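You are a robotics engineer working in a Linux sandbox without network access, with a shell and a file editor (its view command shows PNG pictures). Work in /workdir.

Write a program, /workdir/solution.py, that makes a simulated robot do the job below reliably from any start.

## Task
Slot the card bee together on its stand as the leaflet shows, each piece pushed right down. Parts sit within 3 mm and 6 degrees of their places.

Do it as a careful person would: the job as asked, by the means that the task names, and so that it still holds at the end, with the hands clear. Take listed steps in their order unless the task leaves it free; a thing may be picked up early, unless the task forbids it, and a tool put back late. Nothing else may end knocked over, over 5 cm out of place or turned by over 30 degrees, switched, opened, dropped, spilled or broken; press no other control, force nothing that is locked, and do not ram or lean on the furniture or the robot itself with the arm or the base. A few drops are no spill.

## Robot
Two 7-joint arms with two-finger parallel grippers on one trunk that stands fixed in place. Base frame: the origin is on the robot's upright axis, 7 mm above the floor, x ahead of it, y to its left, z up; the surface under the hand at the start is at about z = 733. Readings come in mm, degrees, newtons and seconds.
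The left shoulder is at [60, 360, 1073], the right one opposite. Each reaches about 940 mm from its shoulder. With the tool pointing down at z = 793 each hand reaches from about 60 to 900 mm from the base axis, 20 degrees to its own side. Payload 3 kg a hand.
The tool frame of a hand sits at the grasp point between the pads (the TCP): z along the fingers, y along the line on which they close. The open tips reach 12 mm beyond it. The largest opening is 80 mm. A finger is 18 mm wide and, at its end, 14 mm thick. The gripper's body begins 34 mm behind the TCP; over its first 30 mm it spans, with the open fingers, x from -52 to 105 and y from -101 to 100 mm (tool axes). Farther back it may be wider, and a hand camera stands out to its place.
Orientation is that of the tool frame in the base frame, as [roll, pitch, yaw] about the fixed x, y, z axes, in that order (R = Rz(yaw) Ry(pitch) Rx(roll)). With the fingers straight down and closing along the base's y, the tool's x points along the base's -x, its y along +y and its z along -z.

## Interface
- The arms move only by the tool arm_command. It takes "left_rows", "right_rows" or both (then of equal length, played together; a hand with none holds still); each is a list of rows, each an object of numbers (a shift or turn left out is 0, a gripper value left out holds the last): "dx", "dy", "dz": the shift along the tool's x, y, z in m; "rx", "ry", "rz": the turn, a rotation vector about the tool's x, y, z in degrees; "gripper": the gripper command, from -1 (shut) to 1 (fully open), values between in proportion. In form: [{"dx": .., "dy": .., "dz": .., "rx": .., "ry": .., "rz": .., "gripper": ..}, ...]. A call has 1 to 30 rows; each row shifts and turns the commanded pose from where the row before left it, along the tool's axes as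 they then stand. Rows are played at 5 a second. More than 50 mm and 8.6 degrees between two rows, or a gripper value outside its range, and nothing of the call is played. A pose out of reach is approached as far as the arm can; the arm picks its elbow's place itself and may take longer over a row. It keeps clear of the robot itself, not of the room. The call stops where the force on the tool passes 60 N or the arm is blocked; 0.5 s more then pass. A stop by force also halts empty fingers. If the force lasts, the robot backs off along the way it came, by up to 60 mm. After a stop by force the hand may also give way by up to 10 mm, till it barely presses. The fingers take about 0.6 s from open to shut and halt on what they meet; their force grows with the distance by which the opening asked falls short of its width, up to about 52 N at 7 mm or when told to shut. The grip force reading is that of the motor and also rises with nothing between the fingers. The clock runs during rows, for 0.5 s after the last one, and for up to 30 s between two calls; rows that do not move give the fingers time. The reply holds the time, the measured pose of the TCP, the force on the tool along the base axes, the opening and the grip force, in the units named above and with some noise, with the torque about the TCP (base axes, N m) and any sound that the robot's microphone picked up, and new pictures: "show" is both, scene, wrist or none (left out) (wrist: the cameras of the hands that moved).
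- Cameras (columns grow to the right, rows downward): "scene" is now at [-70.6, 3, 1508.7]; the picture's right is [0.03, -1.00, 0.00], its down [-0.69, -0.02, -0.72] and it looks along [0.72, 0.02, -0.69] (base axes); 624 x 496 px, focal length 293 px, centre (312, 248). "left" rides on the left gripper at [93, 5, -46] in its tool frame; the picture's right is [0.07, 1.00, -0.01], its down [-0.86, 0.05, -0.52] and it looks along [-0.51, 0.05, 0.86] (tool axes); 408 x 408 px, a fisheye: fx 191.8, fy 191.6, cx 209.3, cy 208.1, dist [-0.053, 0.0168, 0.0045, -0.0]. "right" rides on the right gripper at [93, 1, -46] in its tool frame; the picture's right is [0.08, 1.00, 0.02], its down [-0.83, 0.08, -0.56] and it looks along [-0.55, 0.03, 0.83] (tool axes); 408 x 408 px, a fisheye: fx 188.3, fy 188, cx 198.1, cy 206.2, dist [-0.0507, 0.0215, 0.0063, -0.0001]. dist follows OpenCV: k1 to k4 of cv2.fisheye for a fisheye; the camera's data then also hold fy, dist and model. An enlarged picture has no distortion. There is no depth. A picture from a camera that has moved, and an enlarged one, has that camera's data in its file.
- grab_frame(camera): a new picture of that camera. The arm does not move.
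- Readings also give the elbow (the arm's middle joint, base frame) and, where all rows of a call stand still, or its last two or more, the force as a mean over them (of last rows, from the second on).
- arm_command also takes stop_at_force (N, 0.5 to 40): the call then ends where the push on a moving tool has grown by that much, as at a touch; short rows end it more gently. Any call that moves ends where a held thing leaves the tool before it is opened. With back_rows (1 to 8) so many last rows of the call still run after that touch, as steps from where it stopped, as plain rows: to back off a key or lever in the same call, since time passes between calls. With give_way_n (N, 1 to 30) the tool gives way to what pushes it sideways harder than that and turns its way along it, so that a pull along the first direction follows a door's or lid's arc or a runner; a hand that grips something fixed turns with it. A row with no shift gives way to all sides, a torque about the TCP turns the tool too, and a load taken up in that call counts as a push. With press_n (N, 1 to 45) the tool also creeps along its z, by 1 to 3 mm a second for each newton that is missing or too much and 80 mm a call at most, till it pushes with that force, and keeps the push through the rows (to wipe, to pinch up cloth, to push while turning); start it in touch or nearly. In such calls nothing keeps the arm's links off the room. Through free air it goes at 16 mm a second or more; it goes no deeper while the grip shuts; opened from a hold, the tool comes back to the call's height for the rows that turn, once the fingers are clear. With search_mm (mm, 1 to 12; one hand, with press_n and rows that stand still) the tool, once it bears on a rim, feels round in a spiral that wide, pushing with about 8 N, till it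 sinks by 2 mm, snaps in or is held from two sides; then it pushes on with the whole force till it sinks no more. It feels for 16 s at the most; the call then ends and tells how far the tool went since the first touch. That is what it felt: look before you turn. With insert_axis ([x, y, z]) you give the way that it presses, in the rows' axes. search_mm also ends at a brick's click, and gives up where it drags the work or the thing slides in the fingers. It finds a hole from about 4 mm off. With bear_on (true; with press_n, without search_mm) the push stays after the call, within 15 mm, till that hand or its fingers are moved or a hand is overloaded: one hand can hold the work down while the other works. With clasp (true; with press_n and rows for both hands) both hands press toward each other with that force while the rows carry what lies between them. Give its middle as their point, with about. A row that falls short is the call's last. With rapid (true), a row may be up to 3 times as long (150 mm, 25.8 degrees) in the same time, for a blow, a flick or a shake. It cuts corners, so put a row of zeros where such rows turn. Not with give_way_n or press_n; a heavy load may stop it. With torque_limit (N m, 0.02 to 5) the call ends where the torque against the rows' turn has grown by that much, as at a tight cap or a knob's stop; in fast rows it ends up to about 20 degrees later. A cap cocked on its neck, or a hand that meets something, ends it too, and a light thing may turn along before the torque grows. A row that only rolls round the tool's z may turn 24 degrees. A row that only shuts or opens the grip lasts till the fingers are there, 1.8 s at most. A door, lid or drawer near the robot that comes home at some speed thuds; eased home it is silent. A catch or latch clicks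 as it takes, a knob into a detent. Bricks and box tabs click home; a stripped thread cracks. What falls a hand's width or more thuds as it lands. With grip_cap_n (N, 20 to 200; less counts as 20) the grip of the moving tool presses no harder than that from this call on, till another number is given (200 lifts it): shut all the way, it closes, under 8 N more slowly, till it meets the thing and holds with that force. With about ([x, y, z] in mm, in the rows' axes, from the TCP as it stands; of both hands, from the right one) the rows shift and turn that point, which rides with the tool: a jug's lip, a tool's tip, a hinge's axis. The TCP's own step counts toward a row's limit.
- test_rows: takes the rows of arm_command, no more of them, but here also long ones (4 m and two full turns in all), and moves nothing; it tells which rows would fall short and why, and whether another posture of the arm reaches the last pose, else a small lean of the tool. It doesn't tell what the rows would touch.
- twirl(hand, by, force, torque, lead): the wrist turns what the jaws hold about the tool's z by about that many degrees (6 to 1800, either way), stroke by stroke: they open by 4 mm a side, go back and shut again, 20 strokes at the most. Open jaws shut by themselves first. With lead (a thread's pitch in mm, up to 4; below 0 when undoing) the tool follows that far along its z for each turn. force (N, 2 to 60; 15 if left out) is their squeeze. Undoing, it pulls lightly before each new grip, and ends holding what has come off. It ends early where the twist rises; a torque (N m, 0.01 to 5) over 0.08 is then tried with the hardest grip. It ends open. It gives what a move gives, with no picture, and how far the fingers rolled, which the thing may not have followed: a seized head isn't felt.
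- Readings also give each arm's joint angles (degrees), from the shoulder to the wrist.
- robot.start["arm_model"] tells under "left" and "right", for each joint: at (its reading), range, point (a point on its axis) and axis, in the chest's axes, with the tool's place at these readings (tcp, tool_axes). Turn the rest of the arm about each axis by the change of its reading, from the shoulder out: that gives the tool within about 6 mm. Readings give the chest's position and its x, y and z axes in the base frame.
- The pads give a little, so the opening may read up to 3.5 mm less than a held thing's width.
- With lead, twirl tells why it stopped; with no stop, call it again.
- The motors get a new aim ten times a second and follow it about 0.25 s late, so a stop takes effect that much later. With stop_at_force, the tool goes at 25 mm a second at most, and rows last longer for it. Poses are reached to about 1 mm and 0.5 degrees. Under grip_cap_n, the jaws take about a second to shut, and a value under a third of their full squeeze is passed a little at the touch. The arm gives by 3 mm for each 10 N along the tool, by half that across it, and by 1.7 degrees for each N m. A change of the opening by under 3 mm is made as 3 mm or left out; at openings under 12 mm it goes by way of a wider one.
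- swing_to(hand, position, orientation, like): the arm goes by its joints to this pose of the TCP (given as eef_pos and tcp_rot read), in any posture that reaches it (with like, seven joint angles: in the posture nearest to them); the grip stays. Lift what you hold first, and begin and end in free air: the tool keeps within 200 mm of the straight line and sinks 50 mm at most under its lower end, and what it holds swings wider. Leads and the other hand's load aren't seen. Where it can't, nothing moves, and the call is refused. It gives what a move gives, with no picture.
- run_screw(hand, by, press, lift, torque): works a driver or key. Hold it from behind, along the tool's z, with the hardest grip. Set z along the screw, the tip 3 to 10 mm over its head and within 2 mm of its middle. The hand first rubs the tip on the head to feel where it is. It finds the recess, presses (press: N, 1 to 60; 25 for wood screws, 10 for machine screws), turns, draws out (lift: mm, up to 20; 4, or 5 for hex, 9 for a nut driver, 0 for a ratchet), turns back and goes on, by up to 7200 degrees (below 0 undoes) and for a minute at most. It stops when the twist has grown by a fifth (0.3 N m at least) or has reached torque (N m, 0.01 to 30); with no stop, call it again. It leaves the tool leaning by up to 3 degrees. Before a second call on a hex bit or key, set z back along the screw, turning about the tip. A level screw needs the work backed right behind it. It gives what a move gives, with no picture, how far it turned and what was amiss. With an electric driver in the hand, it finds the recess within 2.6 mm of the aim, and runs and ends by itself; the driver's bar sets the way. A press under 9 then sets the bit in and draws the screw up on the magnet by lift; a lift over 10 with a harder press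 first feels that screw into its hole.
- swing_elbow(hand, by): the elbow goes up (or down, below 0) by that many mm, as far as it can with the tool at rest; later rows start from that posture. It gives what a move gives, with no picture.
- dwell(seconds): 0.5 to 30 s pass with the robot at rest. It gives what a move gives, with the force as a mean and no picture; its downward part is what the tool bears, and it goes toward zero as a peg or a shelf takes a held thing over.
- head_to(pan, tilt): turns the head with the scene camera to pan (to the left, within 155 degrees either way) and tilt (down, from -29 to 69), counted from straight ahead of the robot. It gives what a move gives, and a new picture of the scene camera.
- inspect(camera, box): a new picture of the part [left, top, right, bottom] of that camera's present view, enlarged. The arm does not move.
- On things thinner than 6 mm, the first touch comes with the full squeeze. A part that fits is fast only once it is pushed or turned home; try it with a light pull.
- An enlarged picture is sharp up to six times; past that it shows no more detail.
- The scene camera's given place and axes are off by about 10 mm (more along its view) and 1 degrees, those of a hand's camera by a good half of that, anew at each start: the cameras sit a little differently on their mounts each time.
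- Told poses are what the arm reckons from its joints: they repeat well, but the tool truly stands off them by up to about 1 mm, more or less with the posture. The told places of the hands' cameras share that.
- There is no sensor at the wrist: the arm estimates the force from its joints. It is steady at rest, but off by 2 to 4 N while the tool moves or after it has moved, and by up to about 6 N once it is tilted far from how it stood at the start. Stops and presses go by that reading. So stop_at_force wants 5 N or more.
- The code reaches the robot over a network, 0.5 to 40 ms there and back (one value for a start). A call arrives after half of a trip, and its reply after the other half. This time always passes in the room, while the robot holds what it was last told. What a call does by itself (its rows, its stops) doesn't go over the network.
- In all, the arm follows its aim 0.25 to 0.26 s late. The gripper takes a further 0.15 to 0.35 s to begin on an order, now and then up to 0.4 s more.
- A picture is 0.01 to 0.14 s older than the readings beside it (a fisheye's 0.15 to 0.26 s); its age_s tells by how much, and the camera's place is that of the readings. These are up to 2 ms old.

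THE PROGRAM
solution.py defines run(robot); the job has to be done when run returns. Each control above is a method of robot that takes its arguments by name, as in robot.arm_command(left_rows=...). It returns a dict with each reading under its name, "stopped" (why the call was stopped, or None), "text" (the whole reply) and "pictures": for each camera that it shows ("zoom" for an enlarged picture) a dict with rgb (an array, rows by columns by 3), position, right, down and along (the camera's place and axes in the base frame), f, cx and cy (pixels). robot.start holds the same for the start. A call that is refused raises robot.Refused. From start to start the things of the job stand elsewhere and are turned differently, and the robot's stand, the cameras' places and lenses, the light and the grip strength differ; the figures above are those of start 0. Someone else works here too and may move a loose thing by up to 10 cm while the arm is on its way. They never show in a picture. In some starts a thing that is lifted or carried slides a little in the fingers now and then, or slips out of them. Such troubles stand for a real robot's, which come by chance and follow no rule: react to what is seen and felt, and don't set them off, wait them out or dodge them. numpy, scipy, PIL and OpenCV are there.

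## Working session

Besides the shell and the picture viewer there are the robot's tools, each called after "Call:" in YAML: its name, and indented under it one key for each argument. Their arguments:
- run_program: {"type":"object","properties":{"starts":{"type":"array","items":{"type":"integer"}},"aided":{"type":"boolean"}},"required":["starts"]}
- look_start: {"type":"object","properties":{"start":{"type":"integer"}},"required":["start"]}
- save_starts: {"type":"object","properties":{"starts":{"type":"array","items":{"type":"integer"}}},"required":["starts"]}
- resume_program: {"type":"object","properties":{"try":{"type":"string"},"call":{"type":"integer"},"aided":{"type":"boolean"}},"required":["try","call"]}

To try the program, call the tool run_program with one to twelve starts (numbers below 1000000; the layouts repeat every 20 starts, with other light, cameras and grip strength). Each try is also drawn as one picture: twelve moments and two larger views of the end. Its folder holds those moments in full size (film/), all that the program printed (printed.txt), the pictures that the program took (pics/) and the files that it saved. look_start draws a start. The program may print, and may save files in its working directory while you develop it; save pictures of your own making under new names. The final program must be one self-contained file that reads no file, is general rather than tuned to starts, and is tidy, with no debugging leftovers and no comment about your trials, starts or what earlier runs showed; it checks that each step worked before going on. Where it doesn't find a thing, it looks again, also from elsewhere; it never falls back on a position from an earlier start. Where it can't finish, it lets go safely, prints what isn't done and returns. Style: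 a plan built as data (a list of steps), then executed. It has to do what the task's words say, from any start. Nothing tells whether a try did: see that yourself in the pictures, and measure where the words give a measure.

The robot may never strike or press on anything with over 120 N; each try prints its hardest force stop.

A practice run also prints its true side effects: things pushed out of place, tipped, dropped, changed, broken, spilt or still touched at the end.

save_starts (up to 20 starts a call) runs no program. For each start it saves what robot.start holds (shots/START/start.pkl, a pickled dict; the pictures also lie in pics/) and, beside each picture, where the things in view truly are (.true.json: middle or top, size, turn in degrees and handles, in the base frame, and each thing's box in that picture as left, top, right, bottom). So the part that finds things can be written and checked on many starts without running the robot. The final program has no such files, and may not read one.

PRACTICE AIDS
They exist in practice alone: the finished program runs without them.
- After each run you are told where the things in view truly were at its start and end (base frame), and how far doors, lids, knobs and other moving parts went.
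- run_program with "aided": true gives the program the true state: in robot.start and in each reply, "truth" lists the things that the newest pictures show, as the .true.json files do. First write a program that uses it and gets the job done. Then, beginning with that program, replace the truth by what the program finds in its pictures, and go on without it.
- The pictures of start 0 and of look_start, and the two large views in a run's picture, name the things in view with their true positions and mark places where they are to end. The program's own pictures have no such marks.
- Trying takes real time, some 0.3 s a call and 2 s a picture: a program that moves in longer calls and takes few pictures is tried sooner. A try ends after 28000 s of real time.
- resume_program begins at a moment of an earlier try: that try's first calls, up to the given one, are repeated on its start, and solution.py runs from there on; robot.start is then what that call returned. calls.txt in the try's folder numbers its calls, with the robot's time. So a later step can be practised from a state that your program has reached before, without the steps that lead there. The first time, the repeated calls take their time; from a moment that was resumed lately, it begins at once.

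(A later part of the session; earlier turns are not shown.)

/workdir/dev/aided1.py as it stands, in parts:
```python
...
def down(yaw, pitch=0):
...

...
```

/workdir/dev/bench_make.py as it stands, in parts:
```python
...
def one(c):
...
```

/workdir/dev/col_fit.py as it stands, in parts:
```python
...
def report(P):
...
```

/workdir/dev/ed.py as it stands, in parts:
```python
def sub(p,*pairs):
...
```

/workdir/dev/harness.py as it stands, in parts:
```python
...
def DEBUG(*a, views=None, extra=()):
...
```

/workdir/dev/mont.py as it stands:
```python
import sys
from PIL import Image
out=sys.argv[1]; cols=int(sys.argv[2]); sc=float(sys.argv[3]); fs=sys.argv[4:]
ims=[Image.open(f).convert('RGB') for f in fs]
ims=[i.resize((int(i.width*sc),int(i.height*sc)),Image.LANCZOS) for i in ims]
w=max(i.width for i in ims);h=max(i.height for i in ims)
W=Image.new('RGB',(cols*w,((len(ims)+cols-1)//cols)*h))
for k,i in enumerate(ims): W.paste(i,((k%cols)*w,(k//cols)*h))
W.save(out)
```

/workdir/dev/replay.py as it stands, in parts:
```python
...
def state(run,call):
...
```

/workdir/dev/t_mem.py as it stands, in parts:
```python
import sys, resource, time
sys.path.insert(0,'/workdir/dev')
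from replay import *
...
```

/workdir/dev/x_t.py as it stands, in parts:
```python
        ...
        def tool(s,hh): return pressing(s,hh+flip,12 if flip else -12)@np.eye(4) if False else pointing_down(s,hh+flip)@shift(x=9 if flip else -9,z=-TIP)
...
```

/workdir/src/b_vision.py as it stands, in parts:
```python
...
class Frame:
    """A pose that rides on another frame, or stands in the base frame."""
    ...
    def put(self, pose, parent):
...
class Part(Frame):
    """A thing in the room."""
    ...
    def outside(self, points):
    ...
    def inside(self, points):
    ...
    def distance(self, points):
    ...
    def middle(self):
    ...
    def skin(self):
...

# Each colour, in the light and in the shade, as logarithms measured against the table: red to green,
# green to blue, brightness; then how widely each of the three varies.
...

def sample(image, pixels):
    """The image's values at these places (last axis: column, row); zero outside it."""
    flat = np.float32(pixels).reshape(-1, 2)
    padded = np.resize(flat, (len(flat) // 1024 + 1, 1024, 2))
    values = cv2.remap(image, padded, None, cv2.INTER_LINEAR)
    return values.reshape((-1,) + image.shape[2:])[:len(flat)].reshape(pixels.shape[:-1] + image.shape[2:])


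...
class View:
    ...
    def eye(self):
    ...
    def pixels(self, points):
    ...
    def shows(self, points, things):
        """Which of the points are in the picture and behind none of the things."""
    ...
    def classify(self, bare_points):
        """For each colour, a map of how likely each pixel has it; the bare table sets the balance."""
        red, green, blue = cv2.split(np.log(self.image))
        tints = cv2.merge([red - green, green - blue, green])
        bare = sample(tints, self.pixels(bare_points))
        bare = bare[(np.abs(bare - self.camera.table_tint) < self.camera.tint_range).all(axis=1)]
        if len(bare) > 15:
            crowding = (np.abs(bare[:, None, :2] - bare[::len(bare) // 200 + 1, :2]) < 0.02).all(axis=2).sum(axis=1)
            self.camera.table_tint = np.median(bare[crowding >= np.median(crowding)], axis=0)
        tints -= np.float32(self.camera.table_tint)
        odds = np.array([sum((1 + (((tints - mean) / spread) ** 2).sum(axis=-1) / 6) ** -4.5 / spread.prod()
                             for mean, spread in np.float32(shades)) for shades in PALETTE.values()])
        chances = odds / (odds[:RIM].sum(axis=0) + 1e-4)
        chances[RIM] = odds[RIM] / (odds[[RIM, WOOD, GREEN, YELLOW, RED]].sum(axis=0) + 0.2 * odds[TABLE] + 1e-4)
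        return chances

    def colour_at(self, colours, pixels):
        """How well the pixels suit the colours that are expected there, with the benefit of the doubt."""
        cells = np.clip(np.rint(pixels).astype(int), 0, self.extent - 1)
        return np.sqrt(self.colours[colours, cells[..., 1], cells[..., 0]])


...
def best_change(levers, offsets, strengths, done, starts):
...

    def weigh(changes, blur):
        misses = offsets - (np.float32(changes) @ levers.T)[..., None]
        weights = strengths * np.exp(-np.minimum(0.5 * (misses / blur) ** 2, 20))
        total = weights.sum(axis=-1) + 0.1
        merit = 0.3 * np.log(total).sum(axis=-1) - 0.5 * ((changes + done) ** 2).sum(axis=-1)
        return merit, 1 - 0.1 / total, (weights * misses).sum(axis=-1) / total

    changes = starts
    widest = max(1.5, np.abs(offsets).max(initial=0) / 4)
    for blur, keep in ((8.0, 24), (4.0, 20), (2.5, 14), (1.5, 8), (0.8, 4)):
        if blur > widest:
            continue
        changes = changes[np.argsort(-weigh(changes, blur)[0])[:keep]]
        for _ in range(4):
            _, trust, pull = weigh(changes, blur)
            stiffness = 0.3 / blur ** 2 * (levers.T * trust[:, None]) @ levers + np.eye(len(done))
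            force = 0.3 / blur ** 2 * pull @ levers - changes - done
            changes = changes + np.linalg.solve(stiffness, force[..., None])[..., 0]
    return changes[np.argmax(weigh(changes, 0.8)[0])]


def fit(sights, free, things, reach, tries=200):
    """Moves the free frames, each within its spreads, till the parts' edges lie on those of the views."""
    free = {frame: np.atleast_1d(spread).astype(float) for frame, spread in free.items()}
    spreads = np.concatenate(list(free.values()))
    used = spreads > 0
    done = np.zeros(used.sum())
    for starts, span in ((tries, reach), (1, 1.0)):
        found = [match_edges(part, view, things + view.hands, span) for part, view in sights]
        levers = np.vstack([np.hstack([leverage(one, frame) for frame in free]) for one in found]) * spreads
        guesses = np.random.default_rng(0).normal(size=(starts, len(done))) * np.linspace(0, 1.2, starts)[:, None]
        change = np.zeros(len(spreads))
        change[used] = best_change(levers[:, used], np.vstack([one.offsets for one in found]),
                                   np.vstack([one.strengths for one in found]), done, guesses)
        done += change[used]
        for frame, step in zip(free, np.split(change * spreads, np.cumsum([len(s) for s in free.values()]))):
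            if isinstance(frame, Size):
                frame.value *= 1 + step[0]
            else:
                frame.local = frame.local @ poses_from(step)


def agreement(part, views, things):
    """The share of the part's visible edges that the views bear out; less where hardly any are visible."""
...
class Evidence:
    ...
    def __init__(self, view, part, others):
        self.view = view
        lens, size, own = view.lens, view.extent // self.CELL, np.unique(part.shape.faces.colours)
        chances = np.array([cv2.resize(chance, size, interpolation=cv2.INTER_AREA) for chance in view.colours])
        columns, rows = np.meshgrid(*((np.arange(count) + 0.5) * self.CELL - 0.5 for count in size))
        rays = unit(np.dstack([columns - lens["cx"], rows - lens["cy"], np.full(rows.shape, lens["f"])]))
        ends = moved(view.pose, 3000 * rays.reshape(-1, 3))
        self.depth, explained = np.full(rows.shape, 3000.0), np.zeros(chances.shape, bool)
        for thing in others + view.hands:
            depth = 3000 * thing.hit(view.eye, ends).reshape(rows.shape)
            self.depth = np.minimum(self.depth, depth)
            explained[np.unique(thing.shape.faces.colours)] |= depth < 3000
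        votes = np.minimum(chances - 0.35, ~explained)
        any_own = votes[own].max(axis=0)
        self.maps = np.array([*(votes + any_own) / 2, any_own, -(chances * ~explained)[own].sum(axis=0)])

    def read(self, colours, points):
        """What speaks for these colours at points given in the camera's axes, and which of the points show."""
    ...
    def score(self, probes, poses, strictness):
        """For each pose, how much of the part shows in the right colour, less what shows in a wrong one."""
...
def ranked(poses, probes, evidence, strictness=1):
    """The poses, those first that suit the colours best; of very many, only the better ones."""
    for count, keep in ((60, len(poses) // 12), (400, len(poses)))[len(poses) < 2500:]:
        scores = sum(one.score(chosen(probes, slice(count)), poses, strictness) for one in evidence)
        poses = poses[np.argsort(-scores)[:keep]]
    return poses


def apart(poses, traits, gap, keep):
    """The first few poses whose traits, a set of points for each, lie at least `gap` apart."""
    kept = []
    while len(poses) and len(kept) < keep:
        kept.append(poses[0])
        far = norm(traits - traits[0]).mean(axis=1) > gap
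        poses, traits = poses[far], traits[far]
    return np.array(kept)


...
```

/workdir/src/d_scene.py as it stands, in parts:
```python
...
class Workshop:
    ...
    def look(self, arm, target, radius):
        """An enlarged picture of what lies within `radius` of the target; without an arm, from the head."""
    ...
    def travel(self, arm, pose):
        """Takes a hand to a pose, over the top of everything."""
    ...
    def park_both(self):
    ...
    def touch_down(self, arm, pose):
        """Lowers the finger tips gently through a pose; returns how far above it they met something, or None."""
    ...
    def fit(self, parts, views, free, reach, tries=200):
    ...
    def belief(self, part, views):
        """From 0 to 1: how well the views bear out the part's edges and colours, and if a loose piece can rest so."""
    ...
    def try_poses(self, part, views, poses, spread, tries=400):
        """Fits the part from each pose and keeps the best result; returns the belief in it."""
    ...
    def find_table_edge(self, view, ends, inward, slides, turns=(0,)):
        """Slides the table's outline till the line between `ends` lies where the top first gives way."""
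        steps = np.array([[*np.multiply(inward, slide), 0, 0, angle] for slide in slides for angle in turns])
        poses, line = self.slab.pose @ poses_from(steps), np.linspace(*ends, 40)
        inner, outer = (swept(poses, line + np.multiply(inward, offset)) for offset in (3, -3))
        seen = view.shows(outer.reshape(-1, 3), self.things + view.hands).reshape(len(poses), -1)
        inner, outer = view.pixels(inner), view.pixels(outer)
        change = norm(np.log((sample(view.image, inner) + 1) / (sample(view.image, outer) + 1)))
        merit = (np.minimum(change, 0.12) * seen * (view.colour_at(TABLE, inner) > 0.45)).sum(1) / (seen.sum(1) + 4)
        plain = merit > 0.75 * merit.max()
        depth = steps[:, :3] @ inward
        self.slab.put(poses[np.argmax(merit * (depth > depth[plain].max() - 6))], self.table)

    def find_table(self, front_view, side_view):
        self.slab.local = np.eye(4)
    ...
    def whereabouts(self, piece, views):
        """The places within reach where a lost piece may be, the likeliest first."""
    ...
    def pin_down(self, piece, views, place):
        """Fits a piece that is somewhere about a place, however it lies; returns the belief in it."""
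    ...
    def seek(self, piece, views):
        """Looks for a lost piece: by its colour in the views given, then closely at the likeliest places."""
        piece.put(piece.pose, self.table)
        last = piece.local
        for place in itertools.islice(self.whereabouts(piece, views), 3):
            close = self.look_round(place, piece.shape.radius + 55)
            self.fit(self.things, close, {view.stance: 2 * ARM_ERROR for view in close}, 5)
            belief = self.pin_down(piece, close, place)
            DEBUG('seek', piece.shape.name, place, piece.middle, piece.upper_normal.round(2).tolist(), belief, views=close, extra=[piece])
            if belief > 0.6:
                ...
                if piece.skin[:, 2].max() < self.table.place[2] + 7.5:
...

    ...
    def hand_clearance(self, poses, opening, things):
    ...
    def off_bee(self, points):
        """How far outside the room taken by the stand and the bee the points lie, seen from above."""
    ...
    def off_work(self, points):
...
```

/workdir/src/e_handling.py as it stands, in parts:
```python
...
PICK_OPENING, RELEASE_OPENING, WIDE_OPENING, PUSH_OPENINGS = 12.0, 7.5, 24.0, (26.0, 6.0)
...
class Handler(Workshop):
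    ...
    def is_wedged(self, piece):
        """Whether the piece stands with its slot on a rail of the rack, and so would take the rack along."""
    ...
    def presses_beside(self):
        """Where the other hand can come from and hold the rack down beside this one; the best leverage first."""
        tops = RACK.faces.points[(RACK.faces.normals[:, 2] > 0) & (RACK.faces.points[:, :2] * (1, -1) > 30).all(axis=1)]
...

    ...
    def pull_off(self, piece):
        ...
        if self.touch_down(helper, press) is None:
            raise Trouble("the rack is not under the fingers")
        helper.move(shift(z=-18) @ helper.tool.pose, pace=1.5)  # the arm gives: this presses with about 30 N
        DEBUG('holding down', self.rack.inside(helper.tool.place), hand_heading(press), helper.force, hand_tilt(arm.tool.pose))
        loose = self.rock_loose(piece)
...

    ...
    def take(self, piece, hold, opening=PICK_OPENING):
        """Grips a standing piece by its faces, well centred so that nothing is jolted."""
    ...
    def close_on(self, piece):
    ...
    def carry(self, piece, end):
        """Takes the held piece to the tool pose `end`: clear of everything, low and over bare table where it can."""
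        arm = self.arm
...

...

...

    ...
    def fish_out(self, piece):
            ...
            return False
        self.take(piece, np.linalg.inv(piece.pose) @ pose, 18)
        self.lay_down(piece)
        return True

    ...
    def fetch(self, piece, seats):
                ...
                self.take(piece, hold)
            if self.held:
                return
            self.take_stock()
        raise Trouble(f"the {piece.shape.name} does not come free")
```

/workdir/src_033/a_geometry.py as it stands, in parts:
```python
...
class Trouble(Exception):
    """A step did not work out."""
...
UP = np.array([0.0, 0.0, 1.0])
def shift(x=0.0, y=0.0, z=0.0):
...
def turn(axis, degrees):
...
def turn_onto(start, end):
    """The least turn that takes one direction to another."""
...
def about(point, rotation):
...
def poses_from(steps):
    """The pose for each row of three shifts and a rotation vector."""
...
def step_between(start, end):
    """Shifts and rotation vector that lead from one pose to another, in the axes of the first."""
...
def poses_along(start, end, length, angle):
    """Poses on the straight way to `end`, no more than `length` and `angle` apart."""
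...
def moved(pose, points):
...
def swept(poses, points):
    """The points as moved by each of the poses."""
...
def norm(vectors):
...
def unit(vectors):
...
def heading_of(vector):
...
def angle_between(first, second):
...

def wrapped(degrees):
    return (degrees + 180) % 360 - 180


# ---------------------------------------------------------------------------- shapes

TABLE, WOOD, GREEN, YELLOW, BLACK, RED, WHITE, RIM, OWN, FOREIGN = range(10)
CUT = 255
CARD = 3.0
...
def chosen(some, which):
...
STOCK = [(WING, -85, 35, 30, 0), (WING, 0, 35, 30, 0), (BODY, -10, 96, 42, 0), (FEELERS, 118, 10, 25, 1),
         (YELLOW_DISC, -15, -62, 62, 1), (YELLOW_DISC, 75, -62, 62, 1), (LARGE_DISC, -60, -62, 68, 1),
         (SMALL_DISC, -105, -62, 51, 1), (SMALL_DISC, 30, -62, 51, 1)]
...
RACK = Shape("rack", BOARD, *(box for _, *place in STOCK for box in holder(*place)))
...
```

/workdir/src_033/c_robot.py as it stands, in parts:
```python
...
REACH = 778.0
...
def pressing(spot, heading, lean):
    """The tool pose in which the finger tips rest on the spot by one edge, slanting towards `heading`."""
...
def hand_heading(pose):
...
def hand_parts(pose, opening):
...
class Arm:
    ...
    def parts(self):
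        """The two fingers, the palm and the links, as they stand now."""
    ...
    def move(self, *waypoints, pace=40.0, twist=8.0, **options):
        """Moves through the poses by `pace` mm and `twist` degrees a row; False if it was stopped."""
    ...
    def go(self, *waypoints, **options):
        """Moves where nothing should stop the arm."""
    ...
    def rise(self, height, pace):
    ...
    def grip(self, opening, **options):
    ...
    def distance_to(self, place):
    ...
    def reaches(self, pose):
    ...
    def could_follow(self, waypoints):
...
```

```bash
cd /workdir && export OMP_NUM_THREADS=1; cp -r src src_047; cat > dev/t_pal.py <<'E'
import sys; sys.path.insert(0,'/workdir/dev')
from col_fit import *
from solution import PALETTE
np.set_printoptions(suppress=True,precision=2)
report([(c,m,s) for c in range(7) for m,s in PALETTE[c]])
E
python dev/t_pal.py | cut -c1-45
python - <<'E'
import sys; sys.path.insert(0,'dev')
from ed import sub
sub('a_geometry.py','''def wrapped(degrees):
    return (degrees + 180) % 360 - 180
''','''def wrapped(degrees):
    return (degrees + 180) % 360 - 180


def batchwise(function, rows, size):
    """The function's results for all rows, worked out some at a time to save memory."""
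    return np.concatenate([function(some) for some in np.array_split(rows, len(rows) // size + 1)])
''')
sub('b_vision.py',
("# Each colour, in the light","def sample"),
'''# Each colour, in brighter and dimmer light, as logarithms measured against the table: red to green,
# green to blue, brightness; then how widely each of the three varies.
PALETTE = {
    TABLE: [((0.00, 0.00, -0.10), (0.019, 0.032, 0.30))],
    WOOD: [((0.31, 0.25, -0.40), (0.065, 0.13, 0.32)), ((0.29, 0.27, -0.90), (0.08, 0.13, 0.35))],
    GREEN: [((-0.45, 0.50, -0.75), (0.20, 0.16, 0.48))],
    YELLOW: [((0.29, 1.30, -0.35), (0.08, 0.45, 0.38)), ((0.32, 0.92, -1.20), (0.08, 0.26, 0.40))],
    BLACK: [((0.10, -0.08, -1.08), (0.05, 0.06, 0.18)), ((0.11, -0.03, -1.55), (0.06, 0.08, 0.33)),
            ((0.17, 0.09, -1.95), (0.08, 0.15, 0.30))],
    RED: [((1.05, 0.12, -1.40), (0.26, 0.34, 0.45))],
    WHITE: [((0.06, -0.09, 0.30), (0.04, 0.05, 0.20)), ((0.08, -0.055, -0.05), (0.038, 0.048, 0.28)),
            ((0.06, -0.045, -0.55), (0.04, 0.05, 0.20))],
    RIM: [((0.14, 0.02, -0.60), (0.06, 0.08, 0.55))],
}


''',
"        return chances\n","        return np.float16(chances)\n",
"return np.sqrt(self.colours[colours, cells[..., 1], cells[..., 0]])","return np.sqrt(self.colours[colours, cells[..., 1], cells[..., 0]], dtype=np.float32)",
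"        chances = np.array([cv2.resize(chance, size, interpolation=cv2.INTER_AREA) for chance in view.colours])",
"        chances = np.array([cv2.resize(one, size, interpolation=cv2.INTER_AREA) for one in np.float32(view.colours)])",
("    def weigh(changes, blur):","def fit(sights"),
'''    def weigh(changes, blur):
        misses = offsets - (np.float32(changes) @ levers.T)[..., None]
        weights = strengths * np.exp(-np.minimum(0.5 * (misses / blur) ** 2, 20))
        total = weights.sum(axis=-1) + 0.1
        merit = 0.3 * np.log(total).sum(axis=-1) - 0.5 * ((changes + done) ** 2).sum(axis=-1)
        return merit, 1 - 0.1 / total, (weights * misses).sum(axis=-1) / total

    def best_first(changes, blur):
        return changes[np.argsort(-batchwise(lambda some: weigh(some, blur)[0], changes, 50))]

    changes = starts
    widest = max(1.5, np.abs(offsets).max(initial=0) / 4)
    for blur, keep in ((8.0, 24), (4.0, 20), (2.5, 14), (1.5, 8), (0.8, 4)):
        if blur > widest:
            continue
        changes = best_first(changes, blur)[:keep]
        for _ in range(4):
            _, trust, pull = weigh(changes, blur)
            stiffness = 0.3 / blur ** 2 * (levers.T * trust[:, None]) @ levers + np.eye(len(done))
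            force = 0.3 / blur ** 2 * pull @ levers - changes - done
            changes = changes + np.linalg.solve(stiffness, force[..., None])[..., 0]
    return best_first(changes, 0.8)[0]


''',
("    for count, keep in ((60, len(poses) // 12)","def apart"),
'''    def best_first(poses, count):
        few = chosen(probes, slice(count))
        scores = batchwise(lambda some: sum(one.score(few, some, strictness) for one in evidence), poses, 500)
        return poses[np.argsort(-scores)]

    return best_first(poses if len(poses) < 2500 else best_first(poses, 60)[:len(poses) // 12], 400)


''')
sub('d_scene.py',
("        poses, line = self.slab.pose @ poses_from(steps), np.linspace(*ends, 40)","        plain = merit"),
'''        poses, line = self.slab.pose @ poses_from(steps), np.linspace(*ends, 40)

        def merits(poses):
            inner, outer = (swept(poses, line + np.multiply(inward, offset)) for offset in (3, -3))
            seen = view.shows(outer.reshape(-1, 3), self.things + view.hands).reshape(len(poses), -1)
            inner, outer = view.pixels(inner), view.pixels(outer)
            change = norm(np.log((sample(view.image, inner) + 1) / (sample(view.image, outer) + 1)))
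            return (np.minimum(change, 0.12) * seen * (view.colour_at(TABLE, inner) > 0.45)).sum(1) / (seen.sum(1) + 4)

        merit = batchwise(merits, poses, 500)
''')
E
sh dev/mk.sh; python dev/t_pal.py | cut -c1-45; python dev/t_mem.py 047_start501; python dev/bench_make.py 047_start518:31,37,38,43,45,68 047_start515 047_start517
```

```text
TABLE   n  5402 share<.75 0.036 <.4 0.003 con
WOOD    n  5351 share<.75 0.002 <.4 0.000 con
GREEN   n  4113 share<.75 0.047 <.4 0.007 con
YELLOW  n  7242 share<.75 0.010 <.4 0.000 con
BLACK   n  7978 share<.75 0.059 <.4 0.002 con
RED     n  1465 share<.75 0.031 <.4 0.014 con
WHITE   n  2630 share<.75 0.002 <.4 0.000 con
TABLE   n  5402 share<.75 0.037 <.4 0.003 con
WOOD    n  5351 share<.75 0.003 <.4 0.000 con
GREEN   n  4113 share<.75 0.047 <.4 0.007 con
YELLOW  n  7242 share<.75 0.011 <.4 0.000 con
BLACK   n  7978 share<.75 0.056 <.4 0.002 con
RED     n  1465 share<.75 0.031 <.4 0.014 con
WHITE   n  2630 share<.75 0.008 <.4 0.001 con
import 104
look peak 151 now 133 1
look peak 173 now 153 3
look peak 192 now 172 3
17|9s pads left [ 6.6 -0.3 -0.6 -0.1 -0.4 -0.4] [0.72, 0.66, 0.66, 0.65, 0.29, 0.28, 0.24, 0.23]
look peak 211 now 211 8
24|13s pads right [-8.7 -2.  -3.5 -0.2  0.   0.5] [0.66, 0.66, 0.66, 0.36, 0.27, 0.26, 0.24, 0.23]
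look peak 228 now 228 13
fit_all peak 261 now 217 33
44|42s felt None
44|44s survey [0.86, 0.92, 0.82, 0.79, 0.84, 0.83, 0.88, 0.84, 0.93, 0.85, 0.93] [d001]
047/518 d031 small b was 0.09 now 0.65 d1
047/518 d037 small b was 0.22 now 0.65 d11
047/518 d038 small b was 0.60 now 0.60 d0
047/518 d043 small b was 0.09 now 0.65 d2
047/518 d045 small b was 0.80 now 0.80 d0
047/518 d068 small b was 0.18 now 0.82 d22
047/515 d010 yellow  was 0.81 now 0.91 d0
047/515 d011 large b was 0.92 now 0.92 d0
047/515 d024 yellow  was 0.77 now 0.77 d0
047/515 d028 yellow  was 0.80 now 0.80 d1
047/515 d031 yellow  was 0.78 now 0.78 d0
047/515 d034 yellow  was 0.83 now 0.83 d0
047/515 d038 yellow  was 0.82 now 0.82 d0
047/517 d043 wing    was 0.91 now 0.91 d0
047/517 d047 wing    was 0.23 now 0.23 d0
047/517 d048 wing    was 0.35 now 0.30 d45
047/517 d049 wing    was 0.25 now 0.40 d33
047/517 d052 wing    was 0.34 now 0.39 d36
047/517 d053 wing    was 0.21 now 0.22 d17
047/517 d054 wing    was 0.34 now 0.34 d4
047/517 d058 wing    was 0.41 now 0.41 d1
047/517 d059 wing    was 0.96 now 0.96 d0
```

```bash
cd /workdir && python dev/mont.py tmp/m.png 1 0.55 /tmp/bench_518_d031.jpg /tmp/bench_517_d047.jpg runs/047_start517/d059.jpg;  for s in 515 517; do echo == $s; cat runs/047_start$s/log.txt | grep -E "seek|slide |pull|TROUBLE|left the tool" | sed 's/left joints allow a turn about the tool.s z of.*measured one//; s/  */ /g; s/\.0,/,/g; s/\(0\.[0-9][0-9]\)[0-9]*/\1/g' | cut -c1-135 ; done
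```

```text
== 515
115|359s TROUBLE the large black disc was not found
157|414s seek yellow disc [592. 272. 755.8] [580.9 276.2 772. ] [0.2, -0.82, 0.53] 0.81 [d010]
166|436s seek large black disc [576. 288. 771.8] [574.6 293.1 777.8] [0.19, -0.98, 0.09] 0.91 [d011]
248|552s TROUBLE the yellow disc is not where it was
286|613s seek yellow disc [576. 280. 755.8] [575.4 283.9 757.1] [0.05, -0.28, 0.96] 0.77 [d024]
291|683s slide yellow disc -1.8 0.0 0 80 [-113.2 -55.3]
337|780s seek yellow disc [536. 272. 763.8] [537.5 271.2 757. ] [0.07, -0.31, 0.95] 0.80 [d028]
337|830s slide yellow disc -1.8 1.0 0 58 [-93.5 -21.7]
384|914s seek yellow disc [488. 256. 739.8] [497.5 259.8 744. ] [-0.16, -0.04, 0.99] 0.77 [d031]
384|961s slide yellow disc -1.8 1.0 42 23 [-47.7 -25.4]
431|1043s seek yellow disc [480. 256. 739.8] [480.6 253. 738.6] [-0, -0, 1.0] 0.83 [d034]
439|1248s slide yellow disc -1.8 0.0 42 6 [-14. -45.9]
489|1327s seek yellow disc [464. 208. 739.8] [465.8 208.1 738.8] [0, 0, 1.0] 0.81 [d038]
700|1583s pull [0. 0. 0.] [0. 0. 0.]
701|1590s pull [0.4 0.8 0.7] [ 0.1 2.3 -5.4]
702|1599s pull [0.8 1.1 1.3] [-2.1 -1. -6.5]
703|1607s pull [1.2 1.5 2. ] [-1.4 -1.9 -8.7]
704|1615s pull [1.7 1.2 2.8] [-3.3 -0.2 -9. ]
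705|1624s pull [2.5 1.3 3.3] [-4.5 0.9 -8.6]
706|1633s pull [2.3 1.6 4.1] [-3.5 -1.5 -9.8]
707|1641s pull [2.5 1.5 4.8] [-5.4 -1.1 -9.1]
708|1650s pull [2.9 1.4 5.4] [-3.1 2.4 -8.6]
709|1659s pull [3.6 1.9 6.1] [ -3.8 0.6 -10.1]
710|1667s pull [3.9 2.3 6.7] [ -4.3 -1.8 -12.5]
711|1676s pull [4.5 2.4 7.3] [-3.4 -2.8 -9.2]
712|1684s pull [4.6 2.2 8.3] [ -5.5 0.4 -12.1]
713|1692s pull [ 7.1 2.7 12.6] [-3.6 0.5 -1.5]
719|1717s pulled 0.88 [d058]
835|1920s ===== slide the rack back 
== 517
372|632s TROUBLE the wing is not where it was
421|690s ! arm_command {} [658.1, -68, 860.3] [-1.3, -0.8, 1.2] 0.0
421|690s TROUBLE the left arm was stopped on its way
462|757s seek wing [624. -24. 759.5] [629.8 -23.4 754. ] [0.08, 0.36, 0.93] 0.91 [d043]
467|832s slide wing -1.8 1.0 0 21 [-20.8 -21.6]
513|925s seek wing [768. 0. 807.5] [823.9 -48.6 825.7] [-0.87, -0.03, 0.49] 0.22 [d047]
524|949s seek wing [ 824. -144. 735.5] [ 827.5 -136.3 741.1] [-0.13, 0.2, 0.97] 0.35 [d048]
533|974s seek wing [792. -96. 775.5] [ 817.5 -125.1 757.8] [-0.81, 0.15, 0.57] 0.24 [d049]
533|974s TROUBLE the wing was not found
570|1046s seek wing [ 792. -256. 751.5] [ 808.8 -246.6 751.7] [-0.5, 0.17, 0.85] 0.33 [d052]
579|1079s seek wing [ 744. -112. 807.5] [ 788. -113.4 820.6] [-0.82, 0.37, 0.44] 0.21 [d053]
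590|1102s seek wing [ 784. -376. 735.5] [ 807.2 -386. 759.8] [-0.58, -0.54, 0.61] 0.34 [d054]
593|1109s TROUBLE the wing was not found
630|1186s seek wing [ 792. -304. 735.5] [ 811.2 -260.1 743. ] [-0.23, 0.19, 0.95] 0.40 [d058]
640|1214s seek wing [632. -32. 775.5] [628. -28. 768.4] [0.23, 0.96, 0.18] 0.95 [d059]
678|1300s ===== slide the rack back 
```

View /workdir/tmp/m.png

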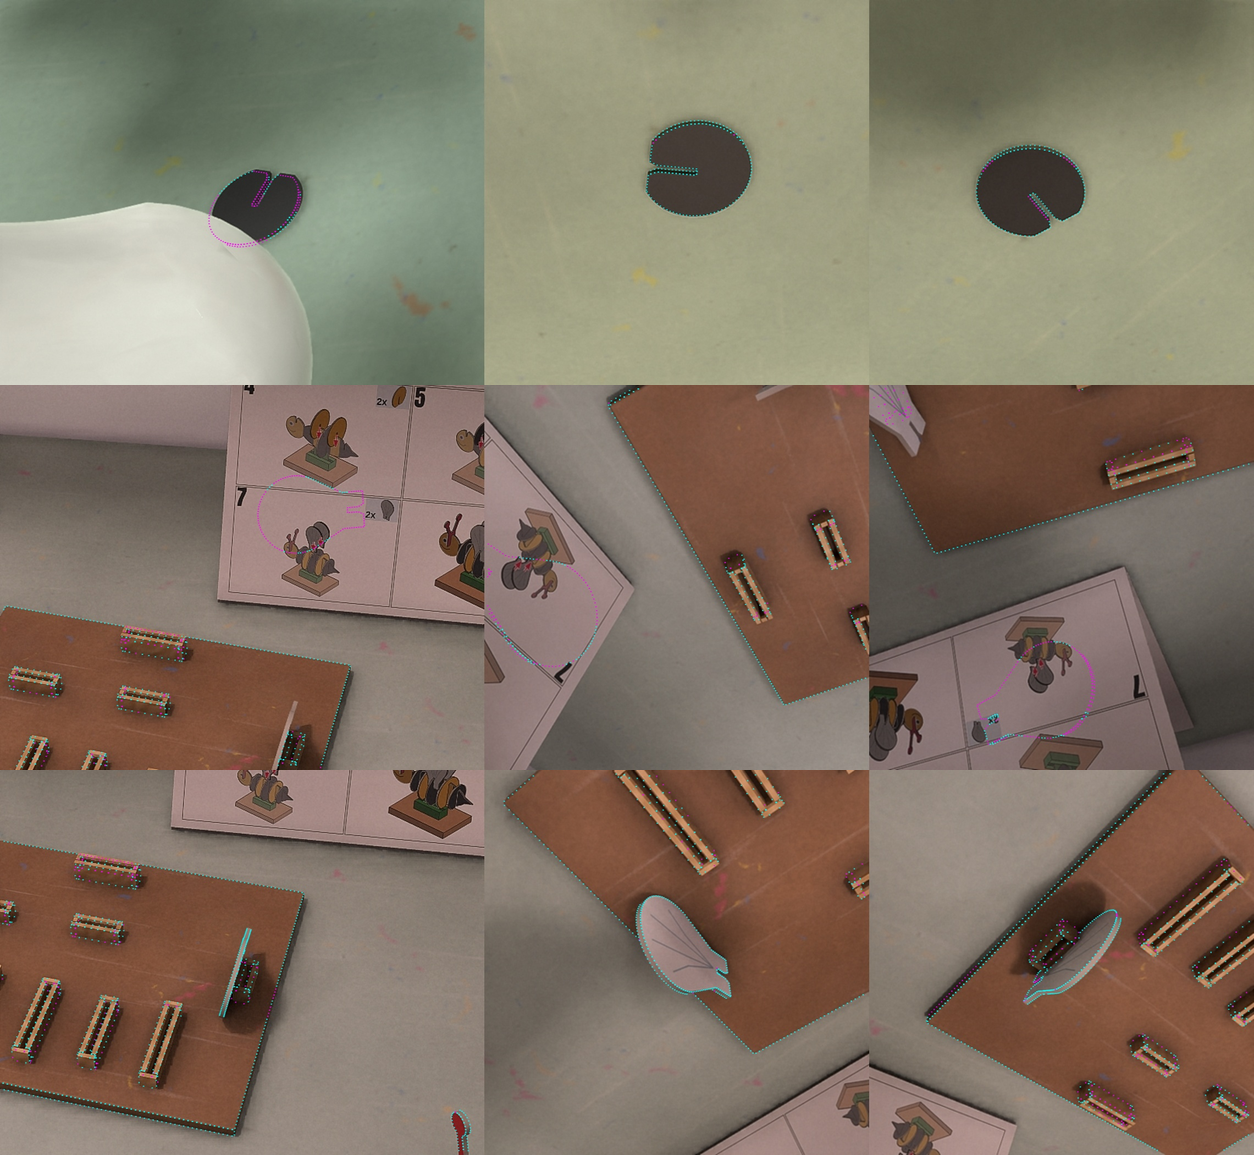

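```bash
cd /workdir && export OMP_NUM_THREADS=1; python - <<'E'
import sys; sys.path.insert(0,'dev')
from ed import sub
sub('d_scene.py',
("        last = piece.local\n        for place in itertools.islice","            close = self.look_round"),
'''        last, below = piece.local, np.r_[piece.middle[:2], self.table.place[2] + 20]
        places = list(itertools.islice(self.whereabouts(piece, views), 3))
        if all(norm(place - below) > 50 for place in places):
            places.insert(1, below)
        for place in places:
''',
"            belief = self.pin_down(piece, close, place)\n",
"            belief = max(self.pin_down(piece, close, place), self.belief(piece, close[-2:]))\n",
'''by its colour in the views given, then closely at the likeliest places."""''','''closely, where its colour shows in the views given and where it was last."""')
sub('e_handling.py',
'''        self.close_on(piece)
        if self.is_wedged(piece):
            self.pull_off(piece)
''','''        self.close_on(piece)
''',
("    def pull_off","    def best_hold"),"",
("    def presses_beside","    def best_hold"),"",
('''    def carry(self, piece, end):''','''        places = [start[:3, 3]]'''),
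'''    # -- a piece in the fingers

    def presses_beside(self):
        """Where the other hand can come from and hold the rack down beside this one; the best leverage first."""
        tops = RACK.faces.points[(RACK.faces.normals[:, 2] > 0) & (RACK.faces.points[:, :2] * (1, -1) > 30).all(axis=1)]
        tops = tops[np.unique(tops // (20, 6, 4), axis=0, return_index=True)[1]]
        things = self.things + hand_parts(shift(z=25) @ self.arm.tool.pose, CARD) + self.arm.parts[:3]
        for spot in self.rack.outside(tops[np.argsort(-tops[:, 1] - tops[:, 0] / 20)]):
            for swing in (0, 30, 60):
                press = pressing(spot, heading_of(-self.rack.pose[:, 1]) + swing, -18)
                aside = shift(*100 * self.rack.pose[:3, 0]) @ press @ shift(z=-220)
                way = [aside, *poses_along(aside, press @ shift(z=-30), 50, 90), press @ shift(z=-12)]
                if (self.helper.reaches(press) and self.hand_clearance(way, 0, things).min() > 5
                        and self.helper.could_follow(way)):
                    yield aside, press

    def rock_loose(self, piece):
        """Works the held piece upwards by rocking it under a light pull, so that it comes off without a jerk."""
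        arm, start, resting = self.arm, self.arm.tool.place, self.arm.force
        pivot = piece.local @ shift(z=piece.shape.low[2] + 6)
        rocking = [pivot @ turn("x", angle) @ np.linalg.inv(pivot) for angle in (4, -4, 4, -4, 0)]
        line = arm.tool.pose[:3, :3] @ unit(pivot[:3, 3])
        for wanted in np.linspace(12, 21, 24):
            height, pull = arm.tool.place[2] - start[2], arm.force - resting
            DEBUG('pull', arm.tool.place - start, pull)
            if height > LIFT or (height > 7 and pull @ line < 5):
                break
            arm.move(*shift(*(pull - wanted * line) / 5) @ arm.tool.pose @ rocking, pace=5, twist=4.5)
        arm.move(shift(z=10) @ arm.tool.pose, pace=1.5, stop_at_force=12)

    def pull_off(self, piece):
        """Draws a wedged piece off the rack while the other hand holds that down."""
        helper = self.helper
        aside, press = next(self.presses_beside(), (None, None))
        if press is None:
            return
        self.travel(helper, aside)
        helper.grip(0)
        if self.touch_down(helper, press) is None:
            raise Trouble("the rack is not under the fingers")
        helper.move(shift(z=-18) @ helper.tool.pose, pace=1.5)  # the arm gives: this presses with about 30 N
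        DEBUG('holding down', self.rack.inside(helper.tool.place), hand_heading(press), helper.force)
        self.rock_loose(piece)
        helper.move(shift(z=26) @ helper.tool.pose, pace=2)
        helper.move(press @ shift(z=-30), aside, pace=20)

    def square_to_holder(self, piece):
        """Turns the held piece upright and in line with the rails, so that it does not bind between them."""
        normal = piece.pose[:3, 1]
        square = max((sign * axis for axis in self.rack.pose[:3, :2].T for sign in (-1, 1)), key=normal.dot)
        DEBUG('askew', angle_between(normal, square))
        if angle_between(normal, square) < 9:
            foot = piece.outside((0, 0, piece.shape.low[2] + 6))
            self.arm.move(about(foot, turn_onto(normal, square)) @ self.arm.tool.pose, pace=3, twist=2)

    def draw_out(self, piece):
        """Lifts the held piece from the rack, and looks whether the rack has stayed behind."""
        arm, start, foot = self.arm, self.arm.tool.pose, piece.outside((0, 0, piece.shape.low[2]))
        if self.is_wedged(piece):
            self.pull_off(piece)
        else:
            self.square_to_holder(piece)
        arm.rise(max(0, start[2, 3] + LIFT - arm.tool.place[2]), pace=4)
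        view, beliefs = self.look(arm, foot + LIFT * UP, 60), []
        for pose in (arm.tool.pose @ np.linalg.inv(start) @ self.rack.pose, self.rack.pose):
            beliefs.append(self.try_poses(self.rack, [view], [pose], (2, 2, 2, 3, 3, 2)))
            self.rack.put(pose, self.table)
        lifted, stayed = beliefs
        DEBUG('drawn', round(lifted, 2), round(stayed, 2), views=[view])
        if lifted > stayed:
            arm.move(start, pace=2, stop_at_force=8)
            arm.grip(PICK_OPENING)
            raise Trouble(f"the {piece.shape.name} sticks in the rack")

    def carry(self, piece, end):
        """Takes the held piece to the tool pose `end`: clear of everything, low and over bare table where it can."""
        arm = self.arm
        if self.rack.distance(piece.skin).min() < 3:
            self.draw_out(piece)
        else:
            arm.rise(LIFT, pace=6)
        start = arm.tool.pose
'''),
sub('e_handling.py',"        arm.go(start, pace=6)\n","","SKEW = 20.0\n","LIFT = 22.0\nSKEW = 20.0\n",
'''            gains = np.minimum(self.off_work(swept(shifts, skin)), 50).mean(axis=1) - np.arange(len(shifts))
''','''            gains = (np.minimum(self.off_work(swept(shifts, skin)), 50).mean(axis=1) - np.arange(len(shifts))
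                     + np.minimum(self.off_bee(middles), 130) / 3
                     - np.maximum(self.arm.distance_to(middles) - (REACH - 110), 0))
''',
("        flat = piece.skin[:, 2].max() < self.table.place[2] + 2 * CARD","        finally:"),
'''        flat, place = piece.skin[:, 2].max() < self.table.place[2] + 2 * CARD, piece.middle
        try:
            for action in (self.take_at_brink if flat else self.fish_out, self.shove_clear, self.drag_clear):
                for self.arm, self.helper in (self.arms, self.arms[::-1]):
                    self.park_both()
                    if action(piece) or norm(piece.middle - place) > 25:
                        return
''')
E
grep -n "self.fetch" -B6 -A6 src/f_job.py; sh dev/mk.sh; ls runs/047_start502/state* | tr '\n' ' '
```

```text
292-            piece.put(piece.pose, self.host_of(joint))
293-            self.mounted[joint] = piece
294-        else:
295-            if piece is not self.held:
296-                if piece.parent is self.rack and self.arm.distance_to(piece.middle) > REACH + 12:
297-                    self.make_room()
298:                self.fetch(piece, self.seats_of(joint))
299-                self.post_helper()
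300-            self.bring(joint, piece)
301-            self.slot_in(joint, piece)
302-            self.push_home(joint, piece)
303-        self.true_up(joint)
304-
runs/047_start502/state0.pkl runs/047_start502/state1013.pkl runs/047_start502/state1048.pkl runs/047_start502/state1060.pkl runs/047_start502/state1097.pkl runs/047_start502/state1109.pkl runs/047_start502/state1144.pkl runs/047_start502/state1156.pkl runs/047_start502/state1192.pkl runs/047_start502/state1204.pkl runs/047_start502/state1239.pkl runs/047_start502/state1251.pkl runs/047_start502/state1286.pkl runs/047_start502/state1299.pkl runs/047_start502/state139.pkl runs/047_start502/state44.pkl runs/047_start502/state446.pkl runs/047_start502/state482.pkl runs/047_start502/state517.pkl runs/047_start502/state552.pkl runs/047_start502/state589.pkl runs/047_start502/state630.pkl runs/047_start502/state666.pkl runs/047_start502/state689.pkl runs/047_start502/state69.pkl runs/047_start502/state718.pkl runs/047_start502/state759.pkl runs/047_start502/state797.pkl runs/047_start502/state809.pkl runs/047_start502/state83.pkl runs/047_start502/state852.pkl runs/047_start502/state96.pkl   File "<stdin>", line 120
    ''')
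    ^
SyntaxError: unterminated triple-quoted string literal (detected at line 120)
```

```bash
cd /workdir && export OMP_NUM_THREADS=1; cat > tmp/edit.py <<'E'
import sys; sys.path.insert(0,'dev')
from ed import sub
sub('d_scene.py',
("        last = piece.local\n        for place in itertools.islice","            close = self.look_round"),
'''        last, below = piece.local, np.r_[piece.middle[:2], self.table.place[2] + 20]
        places = list(itertools.islice(self.whereabouts(piece, views), 3))
        if all(norm(place - below) > 50 for place in places):
            places.insert(1, below)
        for place in places:
''',
"            belief = self.pin_down(piece, close, place)\n",
"            belief = max(self.pin_down(piece, close, place), self.belief(piece, close[-2:]))\n",
"by its colour in the views given, then closely at the likeliest places.","closely, where its colour shows in the views given and where it was last.")
s=open('src/e_handling.py').read()
presses=s[s.index("    def presses_beside"):s.index("    def rock_loose")]
sub('e_handling.py',
'''        self.close_on(piece)
        if self.is_wedged(piece):
            self.pull_off(piece)
''','''        self.close_on(piece)
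''',
("    def presses_beside","    def best_hold"),"",
('''    def carry(self, piece, end):''','''        places = [start[:3, 3]]'''),
'''    # -- a piece in the fingers

'''+presses+'''    def rock_loose(self, piece):
        """Works the held piece upwards by rocking it under a light pull, so that it comes off without a jerk."""
        arm, start, resting = self.arm, self.arm.tool.place, self.arm.force
        pivot = piece.local @ shift(z=piece.shape.low[2] + 6)
        rocking = [pivot @ turn("x", angle) @ np.linalg.inv(pivot) for angle in (4, -4, 4, -4, 0)]
        line = arm.tool.pose[:3, :3] @ unit(pivot[:3, 3])
        for wanted in np.linspace(12, 21, 24):
            height, pull = arm.tool.place[2] - start[2], arm.force - resting
            DEBUG('pull', arm.tool.place - start, pull)
            if height > LIFT or (height > 7 and pull @ line < 5):
                break
            arm.move(*shift(*(pull - wanted * line) / 5) @ arm.tool.pose @ rocking, pace=5, twist=4.5)
        arm.move(shift(z=10) @ arm.tool.pose, pace=1.5, stop_at_force=12)

    def pull_off(self, piece, aside, press):
        """Draws a wedged piece off the rack while the other hand holds that down."""
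        helper = self.helper
        self.travel(helper, aside)
        helper.grip(0)
        if self.touch_down(helper, press) is None:
            raise Trouble("the rack is not under the fingers")
        helper.move(shift(z=-18) @ helper.tool.pose, pace=1.5)  # the arm gives: this presses with about 30 N
        DEBUG('holding down', self.rack.inside(helper.tool.place), hand_heading(press), helper.force)
        self.rock_loose(piece)
        helper.move(shift(z=26) @ helper.tool.pose, pace=2)
        helper.move(press @ shift(z=-30), aside, pace=20)

    def square_to_holder(self, piece, foot):
        """Turns the held piece upright and in line with the rails, so that it does not bind between them."""
        normal = piece.pose[:3, 1]
        square = max((sign * axis for axis in self.rack.pose[:3, :2].T for sign in (-1, 1)), key=normal.dot)
        DEBUG('askew', self.rack.inside(foot), step_between(np.eye(4), turn_onto(normal, square))[3:], self.rack.distance(piece.skin).min())
        if angle_between(normal, square) < 9:
            self.arm.move(about(foot, turn_onto(normal, square)) @ self.arm.tool.pose, pace=3, twist=2)

    def rack_stayed(self, foot, lift):
        """Whether the rack fits the hand's picture better where it stood than lifted by one spot."""
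        view, merits = self.look(self.arm, foot + lift, 60), []
        for spot in (foot, foot + lift):
            pivot = Frame(local=shift(*spot))
            rack = Part(RACK, self.size, pivot, shift(*-foot) @ self.rack.pose)
            things = [rack if thing is self.rack else thing for thing in self.things]
            fit([(rack, view)], {pivot: (1.5, 1.5, 1.5, 3, 3, 2)}, things, 8)
            merits.append(agreement(rack, [view], things))
        DEBUG('drawn', np.round(merits, 2).tolist(), views=[view])
        return merits[0] >= merits[1]

    def lift(self, piece):
        """Lifts the piece that has just been gripped clear of what it stood in."""
        arm, start, foot = self.arm, self.arm.tool.pose, piece.outside((0, 0, piece.shape.low[2] + 6))
        on_rack = self.rack.distance(piece.skin).min() < 3
        hold_down = self.is_wedged(piece) and next(self.presses_beside(), None)
        if hold_down:
            self.pull_off(piece, *hold_down)
        elif on_rack:
            self.square_to_holder(piece, foot)
        arm.rise(max(0, start[2, 3] + LIFT - arm.tool.place[2]), pace=5)
        if on_rack and not self.rack_stayed(foot, (arm.tool.place[2] - start[2, 3]) * UP):
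            arm.move(start, pace=2, stop_at_force=8)
            arm.grip(PICK_OPENING)
            raise Trouble(f"the {piece.shape.name} sticks in the rack")

    def carry(self, piece, end):
        """Takes the held piece to the tool pose `end`: clear of everything, low and over bare table where it can."""
        arm, start = self.arm, self.arm.tool.pose
''')
sub('e_handling.py',"        arm.go(start, pace=6)\n","","SKEW = 20.0\n","LIFT = 22.0\nSKEW = 20.0\n",
"        self.take(piece, np.linalg.inv(piece.pose) @ pose, 18)\n","        self.take(piece, np.linalg.inv(piece.pose) @ pose, 18)\n        self.lift(piece)\n",
"            if self.held:\n                return\n","            if self.held:\n                self.lift(piece)\n                return\n",
'''            gains = np.minimum(self.off_work(swept(shifts, skin)), 50).mean(axis=1) - np.arange(len(shifts))
''','''            gains = (np.minimum(self.off_work(swept(shifts, skin)), 50).mean(axis=1) - np.arange(len(shifts))
                     + np.minimum(self.off_bee(middles), 130) / 3
                     - np.maximum(self.arm.distance_to(middles) - (REACH - 110), 0))
''',
("        flat = piece.skin[:, 2].max() < self.table.place[2] + 2 * CARD","        finally:"),
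'''        flat, place = piece.skin[:, 2].max() < self.table.place[2] + 2 * CARD, piece.middle
        try:
            for action in (self.take_at_brink if flat else self.fish_out, self.shove_clear, self.drag_clear):
                for self.arm, self.helper in (self.arms, self.arms[::-1]):
                    self.park_both()
                    if action(piece) or norm(piece.middle - place) > 25:
                        return
''')
E
python tmp/edit.py && sh dev/mk.sh && cat > dev/t_askew.py <<'E'
import sys; sys.path.insert(0,'/workdir/dev')
from replay import *
seen=set()
for r in sorted(os.listdir('/workdir/runs'))[::-1]:
    if r[:3] not in ('032','033','047') or not os.path.exists(f'/workdir/runs/{r}/state44.pkl') or int(r[9:])%20 in seen: continue
    seen.add(int(r[9:])%20)
    b,f=state(r,44); o=[]
    for p,(sh,x,y,L,ac) in zip(b.pieces,STOCK):
        foot=p.outside((0,0,p.shape.low[2]+6)); n=p.pose[:3,1]
        sq=max((s*a for a in b.rack.pose[:3,:2].T for s in (-1,1)),key=n.dot); a=angle_between(n,sq)
        if 1.5<a<9:
            sk=p.skin[p.skin[:,2]>b.table.place[2]+11]
            d=b.rack.inside(foot)[:2]-(x,y)
            o.append(f"{sh.name[:3]} {a:.0f}/{90-angle_between(p.upper_normal,UP):.0f} ({d[ac]:.0f},{d[1-ac]:.1f}) {b.rack.distance(sk).min():.1f}>{b.rack.distance(moved(about(foot,turn_onto(n,sq)),sk)).min():.1f}")
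    print(r[9:],'; '.join(o))
E
python dev/t_askew.py
```

```text
519 win 3/3 (0,-0.9) -0.5>-0.1; win 3/3 (0,-1.0) -0.5>-0.2; fee 2/0 (0,0.2) 0.2>0.6; lar 2/0 (3,-9.2) 0.3>1.6
518 win 2/1 (0,-1.1) -0.8>-0.3; win 2/1 (0,-1.1) -0.4>-0.3; yel 4/1 (5,11.3) 1.8>3.2
517 win 2/1 (0,-0.6) -0.1>0.2; win 3/2 (1,-1.0) -0.6>-0.2; bod 4/1 (4,11.5) 2.2>2.8
515 win 3/3 (-0,-1.3) -1.0>-0.5; win 3/3 (-0,-1.3) -0.9>-0.5; bod 2/1 (11,8.6) 0.8>1.0; yel 3/0 (3,-12.4) 3.3>3.3; yel 2/1 (1,1.8) -1.5>-1.0
506 bod 4/0 (17,8.5) 0.5>0.9; lar 4/0 (-5,-12.1) 2.1>3.0
505 win 3/2 (0,-1.2) -0.8>-0.3; win 3/2 (-0,-1.1) -0.6>-0.2; fee 4/0 (10,-9.5) 1.0>1.8; yel 5/0 (8,13.9) 3.7>4.2; sma 5/1 (5,12.9) 3.2>4.2
503 win 2/2 (0,-1.0) -0.5>-0.2; win 3/3 (1,-1.4) -0.8>-0.6; bod 4/1 (18,-13.8) 3.6>3.6; yel 5/0 (1,-10.0) -0.1>2.3; lar 8/0 (-2,12.1) 0.3>3.9; sma 7/0 (-7,-11.3) 1.1>3.6; sma 5/1 (4,10.9) 1.0>3.2
502 win 2/2 (0,-0.8) -0.3>-0.0; win 3/3 (0,-1.2) -0.7>-0.4; bod 3/1 (11,10.2) 0.7>2.5; fee 3/0 (8,-9.5) 1.5>1.8; yel 6/0 (5,-10.4) -0.0>2.7
500 win 3/2 (-0,-0.7) -0.3>0.0; bod 6/1 (6,12.4) 3.6>3.9; fee 5/0 (2,-9.3) 0.8>1.6; sma 8/0 (5,13.8) 2.8>4.2
416 win 3/2 (0,-1.3) -1.0>-0.5; win 3/3 (0,-1.4) -1.0>-0.6; fee 8/0 (-8,9.7) 0.4>2.0; yel 2/1 (0,-1.3) -0.9>-0.5; lar 5/0 (-5,-9.7) -0.3>2.0; sma 5/0 (9,-10.8) 1.4>3.1; sma 7/1 (6,13.3) 2.7>3.6
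414 win 3/3 (0,-1.3) -0.8>-0.5; bod 5/1 (9,-9.9) -0.5>2.2; sma 6/1 (-9,-13.1) 2.9>3.5
413 win 3/2 (-0,-0.9) -0.6>-0.1; win 3/3 (-0,-1.3) -0.9>-0.5; bod 9/1 (10,-12.9) 0.5>3.5; fee 2/0 (-3,-13.6) 4.1>4.1; yel 8/1 (-4,13.5) 1.9>3.9
412 fee 8/0 (-5,-10.4) 1.2>2.6; yel 4/1 (3,8.1) -1.1>0.6; lar 4/0 (7,-10.0) 0.3>2.5; sma 4/0 (4,10.0) 0.7>2.6
411 win 3/3 (1,-1.0) -0.5>-0.2; yel 2/0 (11,-10.7) 2.3>3.0; sma 3/0 (-3,-11.3) 2.2>3.6
410 win 3/2 (-0,-1.0) -0.5>-0.2; win 3/3 (0,-1.0) -0.3>-0.1; lar 2/0 (7,-9.5) 1.0>1.8
409 win 2/2 (0,-0.4) 0.1>0.4; sma 2/0 (-5,-11.2) 2.7>3.5
408 win 3/3 (0,-1.0) -0.5>-0.2; yel 3/0 (-5,-10.5) 1.1>2.7; yel 9/0 (-0,-11.4) -0.3>3.6
307 win 2/2 (0,-0.3) 0.1>0.5; win 3/3 (0,-1.2) -1.0>-0.5; fee 5/0 (1,-9.1) 0.7>1.6; sma 2/1 (-1,9.1) 0.6>1.6
304 win 3/2 (0,-0.6) -0.3>0.2; sma 2/2 (1,0.9) -0.4>-0.2
301 fee 2/0 (-0,0.7) -0.2>0.1; yel 5/0 (4,-9.9) -0.1>2.2; sma 2/2 (0,-1.4) -0.8>-0.5
```

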